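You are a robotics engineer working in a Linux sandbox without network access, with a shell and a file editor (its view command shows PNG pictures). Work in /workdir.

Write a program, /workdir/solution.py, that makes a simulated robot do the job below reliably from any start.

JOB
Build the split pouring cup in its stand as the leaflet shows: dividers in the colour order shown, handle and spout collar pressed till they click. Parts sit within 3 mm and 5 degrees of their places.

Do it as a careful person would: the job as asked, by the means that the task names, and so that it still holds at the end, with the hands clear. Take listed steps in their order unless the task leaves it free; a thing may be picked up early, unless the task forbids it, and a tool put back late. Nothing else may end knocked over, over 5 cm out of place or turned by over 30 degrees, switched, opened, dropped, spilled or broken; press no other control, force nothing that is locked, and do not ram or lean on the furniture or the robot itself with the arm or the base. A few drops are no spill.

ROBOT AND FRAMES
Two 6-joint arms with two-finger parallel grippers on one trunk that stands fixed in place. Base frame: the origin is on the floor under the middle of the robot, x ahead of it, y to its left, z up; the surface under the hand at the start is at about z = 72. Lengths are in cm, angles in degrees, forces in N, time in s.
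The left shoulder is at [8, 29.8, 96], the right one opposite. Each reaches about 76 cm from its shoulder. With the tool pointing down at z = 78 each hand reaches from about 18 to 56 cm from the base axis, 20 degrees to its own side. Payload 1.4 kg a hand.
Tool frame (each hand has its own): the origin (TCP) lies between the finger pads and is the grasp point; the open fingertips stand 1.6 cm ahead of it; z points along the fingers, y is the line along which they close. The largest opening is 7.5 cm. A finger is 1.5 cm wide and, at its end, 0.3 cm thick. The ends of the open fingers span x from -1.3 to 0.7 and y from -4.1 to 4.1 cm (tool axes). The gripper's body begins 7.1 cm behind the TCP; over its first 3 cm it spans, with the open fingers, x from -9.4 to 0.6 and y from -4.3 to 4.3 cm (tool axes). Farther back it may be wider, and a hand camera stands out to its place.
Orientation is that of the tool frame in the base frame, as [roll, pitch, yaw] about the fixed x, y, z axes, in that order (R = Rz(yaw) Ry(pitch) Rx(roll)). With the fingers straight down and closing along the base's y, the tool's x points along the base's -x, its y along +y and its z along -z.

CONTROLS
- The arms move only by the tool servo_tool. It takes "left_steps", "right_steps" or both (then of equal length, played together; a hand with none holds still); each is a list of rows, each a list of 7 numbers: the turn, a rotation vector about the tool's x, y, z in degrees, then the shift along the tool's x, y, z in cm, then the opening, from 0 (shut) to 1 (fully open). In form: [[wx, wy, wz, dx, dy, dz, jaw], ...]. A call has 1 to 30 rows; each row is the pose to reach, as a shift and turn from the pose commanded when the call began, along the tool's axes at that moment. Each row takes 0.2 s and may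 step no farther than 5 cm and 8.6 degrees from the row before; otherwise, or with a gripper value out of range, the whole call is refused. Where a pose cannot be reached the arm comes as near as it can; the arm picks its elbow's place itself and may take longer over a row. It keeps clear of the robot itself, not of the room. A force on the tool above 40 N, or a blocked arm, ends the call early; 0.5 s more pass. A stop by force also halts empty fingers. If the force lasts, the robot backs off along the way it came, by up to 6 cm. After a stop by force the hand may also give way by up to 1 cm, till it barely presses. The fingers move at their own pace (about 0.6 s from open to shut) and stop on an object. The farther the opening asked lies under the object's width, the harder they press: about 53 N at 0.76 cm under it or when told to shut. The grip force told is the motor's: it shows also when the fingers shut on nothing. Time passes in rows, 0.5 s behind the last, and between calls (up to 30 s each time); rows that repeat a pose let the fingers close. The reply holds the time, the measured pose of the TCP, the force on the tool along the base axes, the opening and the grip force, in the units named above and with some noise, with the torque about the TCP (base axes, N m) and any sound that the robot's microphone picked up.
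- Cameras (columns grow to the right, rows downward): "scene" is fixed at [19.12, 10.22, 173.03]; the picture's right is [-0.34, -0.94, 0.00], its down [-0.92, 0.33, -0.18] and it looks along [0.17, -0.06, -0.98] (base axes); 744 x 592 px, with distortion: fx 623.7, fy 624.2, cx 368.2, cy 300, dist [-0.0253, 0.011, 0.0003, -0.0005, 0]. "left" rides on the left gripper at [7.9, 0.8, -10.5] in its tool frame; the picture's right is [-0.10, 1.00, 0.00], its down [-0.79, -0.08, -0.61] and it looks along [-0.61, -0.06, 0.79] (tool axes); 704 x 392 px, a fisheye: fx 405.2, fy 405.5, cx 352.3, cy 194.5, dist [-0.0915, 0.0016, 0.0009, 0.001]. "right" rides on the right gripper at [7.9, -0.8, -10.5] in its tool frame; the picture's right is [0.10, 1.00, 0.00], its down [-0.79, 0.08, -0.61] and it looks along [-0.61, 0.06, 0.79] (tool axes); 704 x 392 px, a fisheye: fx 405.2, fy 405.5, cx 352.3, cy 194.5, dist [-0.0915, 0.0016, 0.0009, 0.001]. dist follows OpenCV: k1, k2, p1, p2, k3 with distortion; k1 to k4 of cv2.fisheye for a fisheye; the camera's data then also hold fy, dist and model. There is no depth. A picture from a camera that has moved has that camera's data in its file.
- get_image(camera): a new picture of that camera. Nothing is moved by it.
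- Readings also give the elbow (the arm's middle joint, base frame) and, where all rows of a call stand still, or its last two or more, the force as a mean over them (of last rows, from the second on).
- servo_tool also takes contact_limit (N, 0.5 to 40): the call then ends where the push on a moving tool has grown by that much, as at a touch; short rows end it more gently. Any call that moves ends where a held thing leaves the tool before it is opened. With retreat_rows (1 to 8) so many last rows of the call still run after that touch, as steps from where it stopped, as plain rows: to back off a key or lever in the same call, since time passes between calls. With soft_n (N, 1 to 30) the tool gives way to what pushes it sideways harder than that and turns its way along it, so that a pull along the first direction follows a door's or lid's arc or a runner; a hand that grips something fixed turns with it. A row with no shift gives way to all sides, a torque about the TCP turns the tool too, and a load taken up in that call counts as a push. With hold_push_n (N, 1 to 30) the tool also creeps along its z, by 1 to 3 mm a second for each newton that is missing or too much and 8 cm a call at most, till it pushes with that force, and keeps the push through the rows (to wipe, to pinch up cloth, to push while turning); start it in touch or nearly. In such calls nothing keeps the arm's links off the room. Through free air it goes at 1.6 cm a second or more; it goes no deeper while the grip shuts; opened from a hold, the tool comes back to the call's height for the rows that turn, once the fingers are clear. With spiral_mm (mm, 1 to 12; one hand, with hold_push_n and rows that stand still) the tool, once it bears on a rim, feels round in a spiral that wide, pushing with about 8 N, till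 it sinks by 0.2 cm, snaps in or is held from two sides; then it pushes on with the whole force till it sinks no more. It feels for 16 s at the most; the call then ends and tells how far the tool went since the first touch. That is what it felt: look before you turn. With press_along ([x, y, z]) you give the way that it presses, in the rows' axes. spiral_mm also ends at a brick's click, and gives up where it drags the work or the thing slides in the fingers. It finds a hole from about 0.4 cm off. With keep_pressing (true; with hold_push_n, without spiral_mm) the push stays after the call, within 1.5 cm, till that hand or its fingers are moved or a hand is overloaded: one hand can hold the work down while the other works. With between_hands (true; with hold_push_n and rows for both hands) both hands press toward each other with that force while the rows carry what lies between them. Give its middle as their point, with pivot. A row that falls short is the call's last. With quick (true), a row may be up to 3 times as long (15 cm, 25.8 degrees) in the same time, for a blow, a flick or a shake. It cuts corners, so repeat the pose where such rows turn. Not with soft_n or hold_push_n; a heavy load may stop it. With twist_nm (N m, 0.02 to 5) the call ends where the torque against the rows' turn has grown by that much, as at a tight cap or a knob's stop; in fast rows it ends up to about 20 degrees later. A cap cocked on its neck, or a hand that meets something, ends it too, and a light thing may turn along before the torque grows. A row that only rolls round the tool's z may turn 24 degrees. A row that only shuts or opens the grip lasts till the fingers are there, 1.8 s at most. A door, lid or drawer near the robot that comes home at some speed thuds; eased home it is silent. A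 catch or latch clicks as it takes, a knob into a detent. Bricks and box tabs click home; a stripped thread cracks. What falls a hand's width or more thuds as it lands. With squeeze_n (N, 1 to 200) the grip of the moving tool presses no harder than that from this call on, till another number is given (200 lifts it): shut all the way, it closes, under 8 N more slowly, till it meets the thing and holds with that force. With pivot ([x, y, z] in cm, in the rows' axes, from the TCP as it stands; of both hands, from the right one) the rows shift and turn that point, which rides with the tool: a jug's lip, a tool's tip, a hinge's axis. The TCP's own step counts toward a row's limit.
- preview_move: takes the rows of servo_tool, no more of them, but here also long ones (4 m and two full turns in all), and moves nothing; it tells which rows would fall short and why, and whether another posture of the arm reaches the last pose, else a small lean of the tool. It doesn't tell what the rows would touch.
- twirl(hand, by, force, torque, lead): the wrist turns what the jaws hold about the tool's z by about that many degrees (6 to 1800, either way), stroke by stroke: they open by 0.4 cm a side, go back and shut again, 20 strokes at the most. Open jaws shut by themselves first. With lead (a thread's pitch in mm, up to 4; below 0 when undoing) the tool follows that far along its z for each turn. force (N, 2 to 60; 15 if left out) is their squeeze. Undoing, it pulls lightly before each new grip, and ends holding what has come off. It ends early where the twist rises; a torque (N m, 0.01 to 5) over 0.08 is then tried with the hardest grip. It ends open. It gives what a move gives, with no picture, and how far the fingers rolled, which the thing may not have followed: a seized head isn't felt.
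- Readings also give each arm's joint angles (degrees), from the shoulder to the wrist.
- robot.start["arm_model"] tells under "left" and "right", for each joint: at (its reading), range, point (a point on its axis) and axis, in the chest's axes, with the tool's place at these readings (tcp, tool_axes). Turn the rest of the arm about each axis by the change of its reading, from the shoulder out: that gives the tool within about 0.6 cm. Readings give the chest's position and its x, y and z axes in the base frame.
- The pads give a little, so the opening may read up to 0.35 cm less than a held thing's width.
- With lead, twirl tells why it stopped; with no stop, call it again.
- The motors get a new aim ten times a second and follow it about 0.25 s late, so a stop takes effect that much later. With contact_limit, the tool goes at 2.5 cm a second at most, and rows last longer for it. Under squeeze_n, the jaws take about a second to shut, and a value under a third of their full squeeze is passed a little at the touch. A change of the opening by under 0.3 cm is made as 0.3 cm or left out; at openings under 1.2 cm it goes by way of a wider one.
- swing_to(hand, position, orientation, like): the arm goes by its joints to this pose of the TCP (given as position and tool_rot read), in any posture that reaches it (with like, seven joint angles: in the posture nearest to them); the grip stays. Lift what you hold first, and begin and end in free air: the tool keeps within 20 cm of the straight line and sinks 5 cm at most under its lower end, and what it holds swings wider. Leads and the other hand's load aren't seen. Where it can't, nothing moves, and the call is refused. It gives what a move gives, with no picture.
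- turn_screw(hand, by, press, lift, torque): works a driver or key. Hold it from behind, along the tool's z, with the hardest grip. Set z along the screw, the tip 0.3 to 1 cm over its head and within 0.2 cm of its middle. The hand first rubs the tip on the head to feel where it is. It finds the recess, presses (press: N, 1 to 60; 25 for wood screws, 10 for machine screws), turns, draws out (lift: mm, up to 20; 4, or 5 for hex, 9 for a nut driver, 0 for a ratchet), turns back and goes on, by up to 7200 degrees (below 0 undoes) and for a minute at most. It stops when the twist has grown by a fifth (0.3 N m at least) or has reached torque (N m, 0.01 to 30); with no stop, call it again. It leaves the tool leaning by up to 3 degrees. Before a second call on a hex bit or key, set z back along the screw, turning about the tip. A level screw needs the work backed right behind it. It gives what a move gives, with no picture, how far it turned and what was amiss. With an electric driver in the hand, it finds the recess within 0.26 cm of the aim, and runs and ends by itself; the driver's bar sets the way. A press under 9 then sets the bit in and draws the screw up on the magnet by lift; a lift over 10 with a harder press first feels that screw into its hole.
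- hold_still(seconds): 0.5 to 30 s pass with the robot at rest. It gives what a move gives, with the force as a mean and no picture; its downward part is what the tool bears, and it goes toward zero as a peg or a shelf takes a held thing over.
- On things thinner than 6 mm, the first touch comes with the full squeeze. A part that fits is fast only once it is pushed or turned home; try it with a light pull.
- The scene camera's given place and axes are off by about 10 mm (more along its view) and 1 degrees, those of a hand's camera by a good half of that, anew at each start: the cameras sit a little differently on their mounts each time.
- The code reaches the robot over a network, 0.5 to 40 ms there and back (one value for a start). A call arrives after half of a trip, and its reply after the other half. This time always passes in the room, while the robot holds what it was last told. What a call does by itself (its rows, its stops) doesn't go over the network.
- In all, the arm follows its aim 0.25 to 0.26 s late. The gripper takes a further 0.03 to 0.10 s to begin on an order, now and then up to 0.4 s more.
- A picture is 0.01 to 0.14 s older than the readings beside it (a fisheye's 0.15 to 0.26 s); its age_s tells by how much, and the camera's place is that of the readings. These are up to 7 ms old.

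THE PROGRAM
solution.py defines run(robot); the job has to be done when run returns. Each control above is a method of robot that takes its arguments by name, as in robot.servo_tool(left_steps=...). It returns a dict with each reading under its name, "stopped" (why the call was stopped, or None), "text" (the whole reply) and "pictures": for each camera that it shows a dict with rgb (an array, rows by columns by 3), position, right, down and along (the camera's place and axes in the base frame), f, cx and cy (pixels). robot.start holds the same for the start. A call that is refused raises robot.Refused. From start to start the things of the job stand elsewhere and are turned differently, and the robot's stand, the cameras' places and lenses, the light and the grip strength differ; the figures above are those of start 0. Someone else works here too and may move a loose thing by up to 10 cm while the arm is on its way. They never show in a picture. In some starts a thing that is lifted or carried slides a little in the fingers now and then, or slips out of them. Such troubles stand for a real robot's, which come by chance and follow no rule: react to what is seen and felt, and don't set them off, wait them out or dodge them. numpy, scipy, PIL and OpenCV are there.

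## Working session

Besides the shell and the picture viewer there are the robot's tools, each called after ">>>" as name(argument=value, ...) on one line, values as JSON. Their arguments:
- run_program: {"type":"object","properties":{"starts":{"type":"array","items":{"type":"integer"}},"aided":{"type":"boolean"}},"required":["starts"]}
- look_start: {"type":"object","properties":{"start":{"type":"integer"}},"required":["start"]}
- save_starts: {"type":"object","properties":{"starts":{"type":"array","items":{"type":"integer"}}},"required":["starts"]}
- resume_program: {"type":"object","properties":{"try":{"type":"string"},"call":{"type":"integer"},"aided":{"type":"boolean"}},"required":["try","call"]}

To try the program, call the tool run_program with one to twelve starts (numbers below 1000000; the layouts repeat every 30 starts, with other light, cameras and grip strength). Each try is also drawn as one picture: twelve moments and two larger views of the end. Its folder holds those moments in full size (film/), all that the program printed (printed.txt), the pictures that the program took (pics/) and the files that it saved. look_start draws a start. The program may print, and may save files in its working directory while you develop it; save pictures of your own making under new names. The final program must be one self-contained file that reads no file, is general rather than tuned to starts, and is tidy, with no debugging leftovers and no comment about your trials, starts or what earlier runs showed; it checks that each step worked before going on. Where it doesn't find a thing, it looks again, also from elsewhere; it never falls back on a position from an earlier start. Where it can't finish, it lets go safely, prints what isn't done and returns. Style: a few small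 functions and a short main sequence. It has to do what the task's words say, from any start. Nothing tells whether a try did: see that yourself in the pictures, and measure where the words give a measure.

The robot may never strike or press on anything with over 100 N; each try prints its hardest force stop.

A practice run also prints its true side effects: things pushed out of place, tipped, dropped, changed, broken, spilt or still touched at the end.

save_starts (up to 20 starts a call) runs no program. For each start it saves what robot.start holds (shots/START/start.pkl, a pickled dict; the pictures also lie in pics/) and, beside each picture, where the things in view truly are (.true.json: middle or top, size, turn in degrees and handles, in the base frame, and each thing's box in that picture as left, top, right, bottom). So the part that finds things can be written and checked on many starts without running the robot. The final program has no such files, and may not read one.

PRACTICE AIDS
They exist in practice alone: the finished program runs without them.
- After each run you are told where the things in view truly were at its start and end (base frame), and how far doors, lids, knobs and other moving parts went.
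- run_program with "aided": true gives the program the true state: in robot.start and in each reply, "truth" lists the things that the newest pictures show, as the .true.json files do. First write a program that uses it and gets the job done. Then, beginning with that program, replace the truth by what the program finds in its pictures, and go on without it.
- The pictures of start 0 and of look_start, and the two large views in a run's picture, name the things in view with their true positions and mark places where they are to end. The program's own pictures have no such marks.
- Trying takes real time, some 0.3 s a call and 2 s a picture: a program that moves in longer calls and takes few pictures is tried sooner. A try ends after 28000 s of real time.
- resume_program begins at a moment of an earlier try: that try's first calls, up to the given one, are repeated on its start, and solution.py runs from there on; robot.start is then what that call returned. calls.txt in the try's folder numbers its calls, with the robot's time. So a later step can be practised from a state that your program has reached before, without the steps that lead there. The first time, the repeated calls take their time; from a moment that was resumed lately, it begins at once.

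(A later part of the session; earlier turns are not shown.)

```bash
cd /workdir && cat src/e_*.py src/f_*.py
```

```text
# ---------------------------------------------------------------- the bench

class Bench:
    """Where the things are, and how the two arms move among them and look at them."""

    def __init__(self, robot):
        self.arms = [Arm(robot, 'left'), Arm(robot, 'right')]
        self.random = np.random.default_rng(0)
        self.seats = {}  # name: (the thing it sits in or None, its pose there)
        self.tracks = {}  # name: its sightings since it last moved, as (arm, joint readings, pose seen from the tool)
        self.history = []  # all tracks of things on the table
        self.furniture, self.unseen = list(FURNITURE), []  # both are kept clear of

    def other(self, arm):
        return self.arms[arm is self.arms[0]]

    def place(self, name):
        parent, T = self.seats[name]
        return self.place(parent) @ T if parent else T

    def put(self, name, T, parent=None):
        self.seats[name] = parent, T
        self.tracks[name] = []
        if name in LEVELS and not parent:
            self.history.append((name, self.tracks[name]))

    def children(self, name):
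        return [other for other, (parent, _) in self.seats.items() if parent == name]

    def ensemble(self, name):
        """The shape by which a thing is known from afar: with all that sits in it."""
        solids = [apply(self.seats[child][1], solid) for child in self.children(name) for solid in SHAPES[child].solids]
        return Shape(SHAPES[name].solids + solids, step=0.9) if solids else PRINT if name == 'leaflet' else SHAPES[name]

    def things(self, *without):
        return [(SHAPES[name], self.place(name)) for name, (parent, _) in self.seats.items()
                if name not in without and (parent is None or parent in self.seats)]

    def obstacles(self, arm):
        return self.things() + self.furniture + self.unseen + self.other(arm).bulk()

    def look(self, arm):
        picture = arm.look()
        picture.around = self.other(arm).bulk()
        return picture

    def view(self, picture, *without):
        to_camera = inv(picture.tool @ picture.arm.mount)
        return picture, to_camera, [(shape, to_camera @ T) for shape, T in self.things(*without) + picture.around]

    def doubt(self, picture, T):
        """Covariance of where a thing at the pose T shows, from the errors of the arm's readings."""
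        count = sum(seer is picture.arm for _, track in self.history for seer, _, _ in track)
        return carried(spread(0.35, 0.8 + 3 / (1 + count)), inv(T) @ picture.tool)

    def sight(self, picture, name, shift=0.3, angle=1.0):
        """Fits a thing near where it should be, and remembers what was seen."""
        guess = self.place(name)
        cov = self.doubt(picture, guess) + spread((shift, shift, 0.3), (0.3, 0.3, angle))
        found = locate(SHAPES[name], [self.view(picture, name)], guess, cov)
        if found.score < 0.28 or found.support < 15:
            return None
        self.record(name, [(picture, found)])
        return found

    def record(self, name, sightings):
        self.tracks[name] += [(picture.arm, picture.reading, inv(picture.tool) @ found.T) for picture, found in sightings]
        self.calibrate()
        self.shift(name, upright(sightings[-1][0].tool @ self.tracks[name][-1][2], SHAPES[name].centre))

    def shift(self, name, T):
        parent = self.seats[name][0]
        self.seats[name] = parent, inv(self.place(parent)) @ T if parent else T

    def calibrate(self):
        """Finds the errors of the joint readings: each thing stands level, and in one place from every side."""
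        tracks = [(name, track) for name, track in self.history if track]
        arms, readings, seen = zip(*(sighting for _, track in tracks for sighting in track))
        sides, readings, seen = np.array([self.arms.index(arm) for arm in arms]), np.array(readings), np.array(seen)
        bases = np.array([arm.base for arm in arms])
        groups = np.repeat(np.arange(len(tracks)), [len(track) for _, track in tracks])
        levels, firsts = np.array([LEVELS[name] for name, _ in tracks])[groups], np.searchsorted(groups, groups)
        mean = (groups[:, None] == groups) / np.bincount(groups)[groups, None]
        noise = (norm(seen[:, :3, 3] - MOUNTS['left'][:3, 3], axis=1, keepdims=True) / 24).clip(1) ** 1.5

        def errors(offsets):
            places = chain(bases, readings + offsets.reshape(2, 6)[sides])[-1] @ seen
            flat = np.c_[places[:, :2, 3] / 0.25, yaw_of(inv(places[firsts]) @ places) / 0.6]
            misses = np.c_[flat - mean @ flat, (places[:, 2, 3] - levels) / 0.3, np.degrees(places[:, 2, :2]) / 0.6]
            return np.r_[offsets / np.tile([0.5, 0.7, 0.7, 2.5, 2.5, 2.5], 2), np.arcsinh(misses / noise).ravel()]

        best = least_squares(errors, np.r_[self.arms[0].offsets, self.arms[1].offsets], ftol=1e-3).x
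        self.arms[0].offsets, self.arms[1].offsets = best[:6], best[6:]

    def make_room(self, arm, joints):
        """Sends the other arm to rest if it is near any of these sets of joint angles."""
        other = self.other(arm)
        if not other.held and clearance(arm.bulk(joints), other.bulk()).min() < 3 and abs(other.joints - REST).max() > 5:
            self.travel(other, REST)

    def route(self, arm, goal):
        """A short way to these joint angles that keeps clear of everything, or None."""
        ends, obstacles = np.array([arm.joints, goal]), self.obstacles(arm)
        tools, room = arm.forward(ends), clearance(arm.bulk(ends), obstacles)

        def clear(path):
            gone = norm(arm.forward(path)[:, None, :3, 3] - tools[:, :3, 3], axis=2)
            return clearance(arm.bulk(path), obstacles, 3.0) >= (room - 0.15 * abs(room) + 0.15 * gone).min(1).clip(None, 3)

        size = self.random.uniform(2, 24, (70, 2))
        shifts = self.random.normal((0, 0, 0.6), (0.3, 0.3, 0.35), (70, 2, 3)) * size[..., None]
        near = arm.solve(pose(shifts) @ tools @ raised(-self.random.uniform(0, size / 2))).reshape(-1, 6)
        far = self.random.dirichlet((0.6, 0.6, 0.6), 100) @ [*ends, REST] + self.random.normal(0, 12, (100, 6))
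        stops = np.clip(np.vstack([near, far]), LOWEST + 3, HIGHEST - 3)
        stops = np.vstack([ends, stops[clear(stops)]])
        lengths, checked = norm((stops[:, None] - stops) * [1, 1, 1, 0.5, 0.5, 0.3], axis=2) + 12, set()
        for _ in range(500):
            before, way = dijkstra(lengths, indices=1, return_predecessors=True)[1], [0]
            if before[0] < 0:
                return None
            while way[-1] != 1:
                way.append(before[way[-1]])
            for a, b in set(zip(way, way[1:])) - checked:
                checked.add((a, b))
                if not clear(np.linspace(stops[a], stops[b], 2 + int(abs(stops[a] - stops[b]).max() / 2.5))).all():
                    lengths[a, b] = lengths[b, a] = np.inf
            if np.isfinite(lengths[way[:-1], way[1:]]).all():
                return stops[way[1:]]

    def travel(self, arm, goal):
        if goal is not REST:
            self.make_room(arm, goal[None])
        other, route = self.other(arm), self.route(arm, goal)
        if route is None and goal is not REST and not other.held:
            self.travel(other, REST)
            route = self.route(arm, goal)
        if route is None:
            raise Trouble(f'there is no clear way for the {arm.side} arm')
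        for joints in route:
            arm.swing(joints)

    def viewpoint(self, arm, subjects, reach, apart=None, busy=()):
        """Joint angles from which the camera has a good view of the subjects, each a (shape, pose)."""
        centre = np.mean([apply(T, shape.centre) for shape, T in subjects], 0)
        az, tilt, far, roll, up, side = self.random.uniform(
            (0, 15, reach[0], 0, -20, -25), (360, 72, reach[1], 360, 3, 25), (30000, 6)).T
        cameras = (pose(centre) @ turned(2, az) @ turned(1, 180 - tilt) @ raised(-far)
                   @ turned(2, roll) @ turned(0, up) @ turned(1, side))
        tools = cameras @ inv(arm.mount)
        joints, ways = arm.solve(tools), unit(cameras[:, :3, 3] - centre)
        merit = -0.8 * np.log(far) - abs(joints - arm.joints).max(1) / 500
        if apart is not None:
            merit += 1.2 * norm(np.cross(ways, unit(apart - centre)), axis=1).clip(0, 0.8)
        usable = np.flatnonzero(slack(joints) > 4)[:700]
        usable = usable[clearance(arm.bulk(joints[usable]), self.obstacles(arm) + list(busy)) > 3.2]
        if not len(usable):
            raise Trouble('there is no room for the camera')
        usable = usable[np.argsort(-merit[usable] - self.random.normal(0, 0.2, len(usable)))[:90]]
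        scene = {id(shape): (shape, T) for shape, T in self.things() + self.other(arm).bulk() + subjects}
        for k in usable:
            to_camera = inv(cameras[k])
            blockers = [(shape, to_camera @ T) for shape, T in [*scene.values(), *arm.hand(tools[k])[2:]]]
            merit[k] += 2.5 * np.mean([np.log(3 + len(arm.picture.visible(shape, to_camera @ T, blockers)))
                                       for shape, T in subjects])
        return joints[usable[np.argmax(merit[usable])]]

    def peer(self, arm, subjects, reach=(17, 30), **wishes):
        """Takes a picture of the subjects from a good viewpoint."""
        for farther in (0, 6, 12, 20):
            try:
                self.travel(arm, self.viewpoint(arm, subjects, (reach[0] + farther / 2, reach[1] + farther), **wishes))
                return self.look(arm)
            except Trouble:
                continue
        raise Trouble(f'the {arm.side} camera finds no place to look from')

    def glance(self, shape, T, reach=(28, 55)):
        """A picture by one of the free hands, and rather the nearer one."""
        arm = min((arm for arm in self.arms if not arm.held),
                  key=lambda arm: norm(arm.base - T[:3, 3]) + self.random.normal(0, 8))
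        return self.peer(arm, [(shape, T)], reach=reach, apart=(arm.tool @ arm.mount)[:3, 3])

    def check_hold(self, arm):
        """Finds how the part sits in the fingers."""
        cov = carried(spread((0.3, 0.1, 0.3), (2, 3, 2)), arm.grip)
        found = locate(SHAPES[arm.held], [(arm.look(), inv(arm.mount), ())], inv(arm.grip), cov)
        if found.score < 0.25:
            raise Trouble(f'the {arm.held} is not in the hand')
        arm.grip = inv(found.T)

    def compare(self, picture, name, target, guess, cov):
        """The twist, with its covariance, by which a part stands off its guessed pose on the target; None if unseen."""
        found = self.sight(picture, target)
        if found:
            to_camera = inv(picture.arm.mount) @ self.tracks[target][-1][2]
            part = locate(SHAPES[name], [(picture, to_camera, self.view(picture)[2])], guess, cov)
            if part.score > 0.24 and part.support > 12:
                return twist_of(inv(guess) @ part.T), part.cov + carried(found.cov, inv(part.T)) + spread(0.03, 0.2)

    def measure(self, eye, name, target, guess, cov, count, busy=()):
        """The pose of a part on the target, from so many new viewpoints or, for 0, from where the camera is."""
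        place = self.place(target)
        subjects, found, apart = [(SHAPES[name], place @ guess), (SHAPES[target], place)], [(np.zeros(6), cov)], None
        for attempt in range(5):
            picture = self.peer(eye, subjects, apart=apart, busy=busy) if count or attempt else self.look(eye)
            apart = (eye.tool @ eye.mount)[:3, 3]
            found += filter(None, [self.compare(picture, name, target, guess, 2 * cov)])
            if len(found) > max(count, 1):
                return guess @ moved(np.linalg.solve(sum(inv(c) for _, c in found), sum(inv(c) @ x for x, c in found)))
        raise Trouble(f'the {name} is not to be seen at the {target}')

    def observe(self, arm, target, busy, count):
        """The other hand watches how the held part stands to the target; both poses are corrected."""
        guess = inv(self.place(target)) @ arm.tool @ inv(arm.grip)
        cov = carried(spread(0.4, 0.8), arm.grip) if count else spread(0.1, 0.4)
        place = self.place(target)
        relative = self.measure(self.other(arm), arm.held, target, guess, cov, count, busy)
        place = pose(arm.tool[:3, 3] - (place @ relative @ arm.grip)[:3, 3]) @ place
        self.shift(target, place)
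        arm.grip = inv(place @ relative) @ arm.tool
# ---------------------------------------------------------------- finding things

FLIP = turned(2, 180)


class Guess:
    """A place where a thing may stand, either way round, and what the pictures say to it."""

    def __init__(self, name, shape, T):
        self.shape, self.T, self.par = shape, T, 0.45 if name == 'body' else 0.3
        self.voters, self.sightings, self.evidence = set(), {}, np.zeros(2)

    def covers(self, T):
        return any(norm(twist_of(inv(self.T) @ way) / np.repeat((2.5, 8), 3)) < 1 for way in (T, T @ FLIP))

    def weigh(self, bench, picture):
        view, self.sightings[picture] = bench.view(picture), []
        if len(picture.visible(self.shape, view[1] @ self.T, view[2])) > 40:
            ways = [(T, bench.doubt(picture, T) + spread((0.6, 0.6, 0.2), (0.3, 0.3, 2))) for T in (self.T, self.T @ FLIP)]
            first = [locate(self.shape, [view], T, cov, 2) for T, cov in ways]
            second = [fit(self.shape, [view], T, cov, other.T @ FLIP) for (T, cov), other in zip(ways, first[::-1])]
            self.sightings[picture] = [max(pair, key=self.worth) for pair in zip(first, second)]
            self.evidence += [self.worth(found) for found in self.sightings[picture]]

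    def worth(self, found):
        return found.support - self.par * found.count

    def good(self):
        """The pictures that bear it out the better way round, with their sightings; the clearest comes last."""
        seen = [(picture, both[self.evidence.argmax()]) for picture, both in self.sightings.items() if both]
        return sorted((pair for pair in seen if pair[1].score > self.par + 0.04), key=lambda pair: self.worth(pair[1]))


def propose(bench, name, shape, picture, region, guesses):
    """Adds to the guesses what a search of the picture brings up."""
    for found in search(shape, bench.view(picture), *region)[:3]:
        T = pose((*apply(found.T, shape.centre * (0, 0, 1))[:2], LEVELS[name]), (0, 0, yaw_of(found.T)))
        if found.score > 0.25 and clearance([(shape, T[None])], bench.things())[0] > -1:
            if not any(guess.covers(T) for guess in guesses):
                guesses.append(Guess(name, shape, T))
            next(guess for guess in guesses if guess.covers(T)).voters.add(picture)


def find(bench, name, album, near, radius, yaws=range(0, 360, 8)):
    """Looks for a thing on the table until pictures agree on its place and on which way round it stands."""
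    shape, guesses, searched, best = bench.ensemble(name), [], [], None
    bench.seats.pop(name, None)
    for attempt in range(len(album) + 9):
        fresh = [picture for picture in album if picture not in searched]
        if best and attempt % 4 < 3:
            fresh = [picture for picture, _ in best.good()[::-1] if picture in fresh and len(best.voters) < 2]
            fresh = fresh or [bench.glance(shape, best.T)]
        fresh = fresh or [bench.glance(PATCH, pose((*near[:2] + bench.random.uniform(-1, 1, 2) * (radius - 14), TABLE)))]
        album += [] if fresh[0] in album else fresh
        searched.append(fresh[0])
        propose(bench, name, shape, fresh[0], (near, radius, np.array(yaws)), guesses)
        for guess, picture in itertools.product(guesses, album):
            if picture not in guess.sightings:
                guess.weigh(bench, picture)
        best = max((g for g in guesses if g.evidence.max() > 30), key=lambda g: g.evidence.max(), default=None)
        print(name, attempt, len(album), [g.evidence.round().tolist() for g in guesses], best and len(best.voters))
        if best and len(best.voters) > 1 and best.evidence.max() > 100 and np.ptp(best.evidence) > 35:
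            bench.put(name, best.T)
            return bench.record(name, best.good())
    raise Trouble(f'the {name} is not to be found')


def tally(picture, to_camera, blockers, spots):
    """For five groups of points, how well each shows each of the five colours."""
    points = apply(to_camera, spots.reshape(-1, 3))
    pixels = picture.project(points)
    seen = np.isin(np.arange(len(points)), picture.unhidden(points, [*picture.blockers, *blockers])) & (points[:, 2] > 1)
    matches = [cv2.remap(picture.likeness(tint), np.float32(pixels)[None], None, cv2.INTER_LINEAR)[0] * seen
               for tint in TINTS.values()]
    return np.reshape(matches, (5, 5, -1)).mean(2).T


def colours(bench, name, album, spots):
    """The colours at five groups of points on a thing, from as many pictures as it takes to be sure."""
    shape, counts = bench.ensemble(name), np.zeros((5, 5))
    for attempt in range(len(album) + 6):
        guess = bench.place(name)
        picture = album[attempt] if attempt < len(album) else bench.glance(shape, guess)
        view = bench.view(picture, name, *bench.children(name))
        found = locate(shape, [view], guess, bench.doubt(picture, guess) + spread(0.4, 1))
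        if found.score > 0.4:
            counts += tally(*view[:1], view[1] @ found.T, view[2], spots)
        ranked = sorted(itertools.permutations(range(5)), key=lambda order: -counts[range(5), order].sum())
        print(name, attempt, found.score.round(2), counts[range(5), ranked[0]], counts[range(5), ranked[0]].sum() - counts[range(5), ranked[1]].sum())
        if counts[range(5), ranked[0]].sum() > counts[range(5), ranked[1]].sum() + 1:
            return [list(TINTS)[k] for k in ranked[0]]
    raise Trouble(f'the colours of the {name} cannot be made out')


def mark_out(bench):
    """Keeps clear of all that lies behind the leaflet, and of nothing else that is unseen."""
    stand = bench.place('stand')
    depth = apply(inv(stand) @ bench.place('leaflet'), SHAPES['leaflet'].corners)[:, 1].max()
    bench.furniture, bench.unseen = FURNITURE + [(HALF_SPACE, stand @ pose((0, depth, 0)))], []


def survey(bench):
    """Finds everything on the table. Gives the order of the dividers that the leaflet shows."""
    album, bench.unseen = [arm.picture for arm in bench.arms], UNSEEN
    for arm in bench.arms:
        arm.swing(REST)
        arm.set_jaw(1.0)
    for k, aim in enumerate(((50, 20), (50, 0), (68, 25), (66, 5), (62, 5), (62, -12))):
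        album.insert(k, bench.peer(bench.arms[k % 2], [(PATCH, pose((*aim, TABLE)))], reach=(38, 60)))
    middle = np.array((58, 12))
    for name, T in zip([*TINTS, 'handle'], [*SLOTS, POST]):
        bench.put(name, T, 'holder')
    find(bench, 'holder', album, middle, 32)
    for name, T in zip(colours(bench, 'holder', album, apply(np.array(SLOTS), TAB)), SLOTS):
        bench.put(name, T, 'holder')
    T = bench.place('holder')
    find(bench, 'leaflet', album, apply(T, (0, 28, 0)), 24, yaw_of(T) + np.arange(-36, 37, 4))
    for name in ('collar', 'body'):
        find(bench, name, album, middle, 32)
    T = bench.place('leaflet')
    find(bench, 'stand', album, apply(T, (0, -13, 0)), 20, yaw_of(T) + np.arange(-16, 17, 4))
    mark_out(bench)
    return colours(bench, 'leaflet', album, SWATCHES)
```

```bash
cd /workdir && cat src/g_*.py src/h_*.py
```

```text
# ---------------------------------------------------------------- grasps

class Grasp:
    """A grasp on a top edge: the tool's pose on the part, and its pose before the closing fingers swing the part in line."""

    def __init__(self, point, yaw, lean, depth, thickness, opening, swing=0, cost=0):
        T = turned(2, yaw) @ turned(1, 180 - lean)
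        tips = apply(T, [(0.67, 0, 1.6), (-0.29, 0, 1.6)])
        T[:3, 3] = (0, 0, -depth - tips[:, 2].min()) - tips.mean(0) * (0.5, 0.5, 0)
        self.T, self.take = pose(point) @ T, pose(point, (0, 0, swing)) @ T
        self.thickness, self.opening = thickness, min(opening + abs(swing) / 20, OPENING)
        self.cost = cost + abs(lean - 10) / 8 + abs(swing) / 3


def grasps(points, yaw, depth, thickness, opening, swings=(0,), cost=0, leans=range(-36, 77, 4)):
    return [Grasp(point, yaw + flip, lean, depth, thickness, opening, swing, cost)
            for point, flip, lean, swing in itertools.product(points, (0, 180), leans, swings)]


STEEP = range(40, 77, 5)
COLLAR_ENDS = grasps([(x, 0.4, 2.3) for x in (-6.13, 6.13)], 90, 1.1, 0.23, 1.4)
COLLAR_FRONT = grasps([(x, -2.82, 2.3) for x in (-3, -1, 1, 3)], 0, 1.1, 0.23, 1.2, cost=1)
COLLAR_WINGS = [grasp for side in (-1, 1) for grasp in grasps(
    [(3 * side, 5.05, 2.62)], -35 * side, 0.7, 0.25, 1.4, (0, -20, 20), 14, np.arange(44, 57, 1.5))]
GRASPS = {
    'body': grasps([(x, 0, 8.5) for x in (-5.87, 5.87)], 90, 2.3, 0.25, 1.7)
    + grasps([(x, y, 8.5) for x in (-5.87, 5.87) for y in (-0.8, 0.8)], 90, 1.3, 0.25, 1.6, (0, -15, 15), 2, STEEP)
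    + grasps([(x, 0, 8.5) for x in (-3, 0, 3)], 0, 1.8, 5.4, OPENING, cost=1)
    + grasps([(x, 0, 8.5) for x in (-3.5, 3.5)], 0, 1.3, 5.4, OPENING, (-15, 15), 2, STEEP),
    'collar': COLLAR_ENDS + COLLAR_FRONT + COLLAR_WINGS,
    'handle': grasps([(0, -1.9, 3.5)], 90, 1.3, 1.6, 2.8),
    **dict.fromkeys(TINTS, grasps([(0, 0, 9.9)], 90, 1.8, 0.3, 1.4, leans=range(-36, 77, 2))
                    + grasps([(0, 0, 9.9)], 0, 1.4, 2.6, 3.8, cost=8, leans=range(-36, 77, 2))),
}
LIFTS = {'body': 4.5, 'collar': 4.5, 'handle': 4.5, **dict.fromkeys(TINTS, 4.5)}
BACK_OFF = 4.0


def approach(places, grips, lift):
    """Tool poses at the grasp, backed off from it, and with the part lifted."""
    tools = places @ grips
    return np.stack([tools, tools @ raised(-BACK_OFF), raised(lift) @ tools], -3)


def room(bench, arm, name, place, grips, opening, lift):
    """For each grip, by how much the arm has room to take or leave the part at this place."""
    links = chain(arm.base, arm.solve(approach(place, grips, lift)).reshape(-1, 6))
    obstacles = bench.things(name) + FURNITURE + [(SHAPES[name], place)]
    obstacles += bench.other(arm).bulk() if bench.other(arm).held else []
    parts = [(HAND, links[-1]), (FOREARM_SHAPE, links[2]), (WRIST_SHAPE, links[3])]
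    spare = np.minimum(clearance([(fingers(opening), links[-1])], obstacles, 1.0) - 0.1, clearance(parts, obstacles, 2.0) - 0.6)
    return spare.reshape(-1, 3).min(1)


def stages(bench, name):
    """Free places on the table, turned every way."""
    cells = pose([(x, y, LEVELS[name]) for x in np.arange(30, 80, 2.5) for y in np.arange(-20, 50, 2.5)])
    places = (cells[:, None] @ turned(2, np.arange(0, 360, 15))).reshape(-1, 4, 4)
    corners = apply(inv(bench.place('stand')) @ places, SHAPES[name].corners)[..., :2]
    places = places[((corners > GROUND[0]) & (corners < GROUND[1])).all((1, 2))]
    return places[clearance([(SHAPES[name], places)], bench.things(name), 3.0) > 2]


def plan(bench, name, goal, lift):
    """The arm and the grasp to take the part with, and where to set it down on the way if it needs another grasp."""
    places = np.array([bench.place(name), goal, *(stages(bench, name) if name in LEVELS else [])])
    lifts = np.r_[LIFTS[name], lift, np.full(len(places) - 2, LIFTS[name])]
    choice = GRASPS[name]
    grips = [np.array([g.take for g in choice])] + [np.array([g.T for g in choice])] * len(places)
    openings = np.array([g.opening for g in choice])
    ease = np.array([[slack(arm.solve(approach(*stop))).min(1) for arm in bench.arms] for stop in zip(places, grips, lifts)])
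    costs = np.where(ease > 2, (14 - ease).clip(0) / 2 + [g.cost / 2 + 5 for g in choice], np.inf)
    flat, checked = costs.reshape(len(places), -1), set()
    while True:
        togo = [np.where(np.arange(len(places)) == 1, 0, np.inf)]  # with at most 0, 1, 2, 3 more grasps
        for _ in range(3):
            togo.append(np.minimum(togo[-1], (flat + (flat + togo[-1][:, None])[1:].min(0)).min(1)))
        if togo[-1][0] == np.inf:
            raise Trouble(f'no grasp brings the {name} to its place')
        route = [(0, None)]
        while route[-1][0] != 1:
            total = (flat[route[-1][0]] + flat + togo[-1 - len(route)][:, None])[1:]
            stop, option = np.unravel_index(total.argmin(), total.shape)
            route.append((stop + 1, option))
        unchecked = {stop for stop, _ in route} - checked
        if not unchecked:
            stop, option = route[1]
            return bench.arms[option // len(choice)], choice[option % len(choice)], places[stop] if stop > 1 else None
        checked |= unchecked
        for stop, side, opening in itertools.product(unchecked, (0, 1), set(openings)):
            some = np.flatnonzero((costs[stop, side] < np.inf) & (openings == opening))
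            if len(some):
                spare = room(bench, bench.arms[side], name, places[stop], grips[stop][some], opening, lifts[stop])
                costs[stop, side, some] += np.where(spare > 0, 6 * (0.4 - spare).clip(0), np.inf)


def handiest(bench, arm, name, choice):
    """The best of these grasps to take hold of the part where it sits, or None."""
    place, grips = bench.place(name), np.array([grasp.T for grasp in choice])
    ease = slack(arm.solve(approach(place, grips, 0))).min(1)
    usable = (ease > 2) & (room(bench, arm, name, place, grips, choice[0].opening, 0) > 0)
    costs = (14 - ease).clip(0) / 2 + [grasp.cost + abs(grasp.T[0, 3]) for grasp in choice]
    return choice[np.where(usable, costs, np.inf).argmin()] if usable.any() else None
# ---------------------------------------------------------------- handling

def root(bench, name):
    """The thing on the table that the part is, or sits in."""
    parent = bench.seats[name][0]
    return root(bench, parent) if parent else name


def check_place(bench, name):
    """Looks whether a thing still stands where it stood, and finds it anew if not."""
    T = bench.place(name)
    if not any(bench.sight(bench.glance(SHAPES[name], T, (20, 45)), name, 0.5, 2) for _ in range(2)):
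        find_again(bench, name)


def find_again(bench, name):
    T, shape = bench.place(name), bench.ensemble(name)
    size = shape.radius + 8
    bench.unseen = [(Shape([box(-size, size, -size, size, 0, shape.corners[:, 2].max())], step=20), T)]
    del bench.seats[name]
    find(bench, name, [bench.glance(PATCH, T) for _ in range(2)], T[:3, 3], 16)
    bench.unseen = []


def aim(bench, arm, name):
    """From just before the grasp, finds the part in the hand's own picture."""
    picture, (parent, seat) = bench.look(arm), bench.seats[name]
    if parent is None or name in LEVELS:
        return bench.sight(picture, name, 0.4, 2)
    found = bench.compare(picture, name, parent, seat, spread(0.12, (1, 1.5, 1.5)))
    if found:
        bench.put(name, seat @ moved(found[0]), parent)
    return found


def seize(bench, arm, name, grasp):
    """Closes the fingers on the part."""
    arm.set_jaw(grasp.opening)
    bench.make_room(arm, arm.solve(approach(bench.place(name), grasp.take, LIFTS[name])))
    bench.travel(arm, arm.solve(bench.place(name) @ grasp.take @ raised(-BACK_OFF)))
    if not aim(bench, arm, name):
        find_again(bench, root(bench, name))
        raise Trouble(f'the {name} was not where it had been')
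    T = bench.place(name) @ grasp.take
    arm.settle(T @ raised(-BACK_OFF), 0.15)
    arm.line(T)
    arm.settle(T, 0.2)
    arm.set_jaw(0, squeeze_n=20 if grasp.thickness > 2 else 200)
    arm.held, arm.grasp, arm.grip, arm.origin = name, grasp, grasp.T, bench.place(name)


def pick(bench, arm, name, grasp):
    seize(bench, arm, name, grasp)
    del bench.seats[name]
    arm.line(raised(LIFTS[name]) @ arm.tool, free=False)
    bench.check_hold(arm)


def release(bench, arm, T, parent=None):
    """Lets go of the part, which is taken to stay at the pose T on its parent, and backs off."""
    arm.line(arm.tool, free=False)
    arm.set_jaw(arm.grasp.opening)
    bench.put(arm.held, T, parent)
    arm.held = None
    arm.line(arm.tool @ raised(-BACK_OFF), free=False)


def set_down(bench, arm, place):
    """Stands the held part on the table."""
    bench.make_room(arm, arm.solve(approach(place, arm.grip, LIFTS[arm.held])))
    bench.travel(arm, arm.solve(raised(LIFTS[arm.held]) @ place @ arm.grip))
    bench.check_hold(arm)
    arm.settle(raised(1.2) @ place @ arm.grip, 0.2)
    arm.line(raised(-0.7) @ place @ arm.grip, 0.6, free=False)
    T = arm.tool @ inv(arm.grip)
    release(bench, arm, pose((*T[:2, 3], place[2, 3]), (0, 0, yaw_of(T))))


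def miss(bench, arm, target, seat):
    """The twist by which the held part is off its seat."""
    return twist_of(inv(bench.place(target) @ seat) @ arm.tool @ inv(arm.grip))


def hook(arm, home):
    """Offsets from the collar's seat that hang one corner over the rim, draw it against the walls and level it."""
    def offsets(corner):
        tilt = np.array((-6.5 * corner[1], 3 * corner[0], 0))
        return np.array([pose(corner * (6 + out, 2.7 + out, 0) + (0, 0, height), share * tilt) @ pose(-corner * (6, 2.7, 0))
                         for out, height, share in ((0.55, 1.3, 1), (0.55, 0.35, 1), (-0.3, 0.35, 1), (-0.3, 0.25, 0.5),
                                                    (-0.25, 0.2, 0), (0, -0.3, 0))])

    ways = [offsets(np.array((-1 if arm.grip[0, 3] > 0 else 1, side, 0))) for side in (-1, 1)]
    return max(ways, key=lambda way: min(slack(arm.solve(home @ way @ arm.grip)).min(), 4))


def insert(bench, arm, target, seat):
    """Lines the held part up over its seat, as the other hand sees it, and lowers it in."""
    def goal(height, back=0.0):
        return bench.place(target) @ pose((0, -back * (arm.held in ('body', 'handle')), 0)) @ raised(height) @ seat @ arm.grip

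    entry = ENTRIES[arm.held]
    bench.make_room(arm, arm.solve(goal(np.array([0, entry / 2, entry]))))
    bench.travel(arm, arm.solve(goal(entry + 3.5, 1.2)))
    for _ in range(4):
        arm.settle(goal(entry + 0.8 + (arm.held == 'collar'), 1.2), 0.2, inv(arm.grip)[:3, 3])
        bench.check_hold(arm)
        busy = arm.bulk(arm.solve(goal(0)))
        bench.observe(arm, target, busy, 2)
        print('  seen', miss(bench, arm, target, seat))
        if arm.held == 'collar':
            way = hook(arm, bench.place(target) @ seat)
        else:
            arm.settle(goal(entry + 0.5, 0.24), 0.07, inv(arm.grip)[:3, 3])
            bench.observe(arm, target, busy, 0)
            print('  seen', miss(bench, arm, target, seat))
            way = raised(np.array((entry + 0.3, entry - 0.4, entry - 1.2, -0.3)))
        home = bench.place(target) @ seat
        arm.settle(home @ way[0] @ arm.grip, 0.07, inv(arm.grip)[:3, 3])
        for offset in way[1:]:
            arm.coax(home @ offset @ arm.grip, inv(arm.grip)[:3, 3])
            print('  down', twist_of(offset), miss(bench, arm, target, seat))
            if miss(bench, arm, target, seat)[2] > max(offset[2, 3], 0) + 0.8:
                break
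        if miss(bench, arm, target, seat)[2] < 0.45:
            return
        arm.line(goal(entry + 0.8), free=False)
    raise Trouble(f'the {arm.held} does not go into the {target}')


def press(arms, way, points):
    """The hands press at these points, harder and harder, until it clicks or their fingers begin to give."""
    stances = [(arm, arm.joints, arm.width, arm.bearing(arm.joints, way, point)) for arm, point in zip(arms, points)]
    force, done = 0, any(arm.clicked for arm in arms)
    while not done and force < 36 / len(arms):
        force += 3 / len(arms)
        for arm, joints, width, newton in stances:
            done |= bool(arm.follow(np.array([arm.joints] * 3), free=False, extra=force * newton + 0.1 * (joints - arm.joints)))
            done |= arm.clicked or arm.width > width + 0.05
            print('  press', arm.side, force, twist_of(inv(arm.forward(joints)) @ arm.tool), arm.width, arm.clicked)
    for share, (arm, joints, _, newton) in itertools.product((0.6, 0.3, 0), stances):
        arm.follow(joints[None], free=False, extra=share * force * newton)
    return any(arm.clicked for arm in arms)


def click_handle(bench, arm):
    place = bench.place('body') @ HANDLE_SEAT
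    return press([arm], place[:3, :3] @ (0, 0.15, -1), [apply(place, (0, 0, 0.8))])


def click_collar(bench, arm):
    """Presses through the collar's middle. If one end is too weak a hold, the other hand takes the far end or the front."""
    place, down, helper = bench.place('body') @ COLLAR_SEAT, np.array((0, 0, -1)), bench.other(arm)
    if press([arm], down, [place[:3, 3]]):
        return True
    bench.put('collar', COLLAR_SEAT, 'body')
    grasp = handiest(bench, helper, 'collar', [g for g in COLLAR_ENDS if g.T[0, 3] * arm.grip[0, 3] < 0])
    if grasp is None:
        release(bench, arm, COLLAR_SEAT, 'body')
        grasp = handiest(bench, helper, 'collar', COLLAR_FRONT)
    if grasp is None:
        return False
    helper.clicked = False
    seize(bench, helper, 'collar', grasp)
    hands = [hand for hand in bench.arms if hand.held]
    return press(hands, down, [apply(place, hand.grip[:3, 3] * 0.8 * (len(hands) > 1)) for hand in hands])


def seated(bench, eye, name, target, seat):
    """Looks whether the part sits in its place, and notes where it sits if not."""
    for count in (1, 2):
        found = bench.measure(eye, name, target, seat, spread(0.3, 2), count)
        print('  result', name, twist_of(inv(seat) @ found))
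        if (abs(twist_of(inv(seat) @ found)) < (0.45, 0.7, 0.45, 5, 5, 5)).all():
            return True
    bench.put(name, found, target)
    return False


def assemble(bench, arm, target, seat):
    """Fits the held part to its seat and lets go. Tells whether it is home."""
    name, arm.clicked = arm.held, False
    insert(bench, arm, target, seat)
    click = {'handle': click_handle, 'collar': click_collar}.get(name)
    clicked = click and click(bench, arm)
    for hand in bench.arms:
        if hand.held:
            release(bench, hand, seat, target)
    return clicked if click else seated(bench, bench.other(arm), name, target, seat)


def install(bench, name, target, seat):
    """Brings a part to its seat, by way of the table if it needs another grasp."""
    for _ in range(8):
        try:
            check_place(bench, root(bench, name))
            arm, grasp, stage = plan(bench, name, bench.place(target) @ seat, ENTRIES[name] + 3.5)
            print('plan', name, arm.side, twist_of(grasp.take), stage is not None and twist_of(stage))
            pick(bench, arm, name, grasp)
            if stage is not None:
                set_down(bench, arm, stage)
            elif assemble(bench, arm, target, seat):
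                return
        except Trouble as trouble:
            print('TROUBLE', trouble)
            if any(arm.held for arm in bench.arms):
                raise
    raise Trouble(f'the {name} could not be brought to its place')


def run(robot):
    bench = Bench(robot)
    order = survey(bench)
    install(bench, 'body', 'stand', BODY_SEAT)
    for colour, groove in zip(order, GROOVES):
        install(bench, colour, 'body', groove)
    install(bench, 'handle', 'body', HANDLE_SEAT)
    install(bench, 'collar', 'body', COLLAR_SEAT)
    for arm in bench.arms:
        bench.travel(arm, REST)
```

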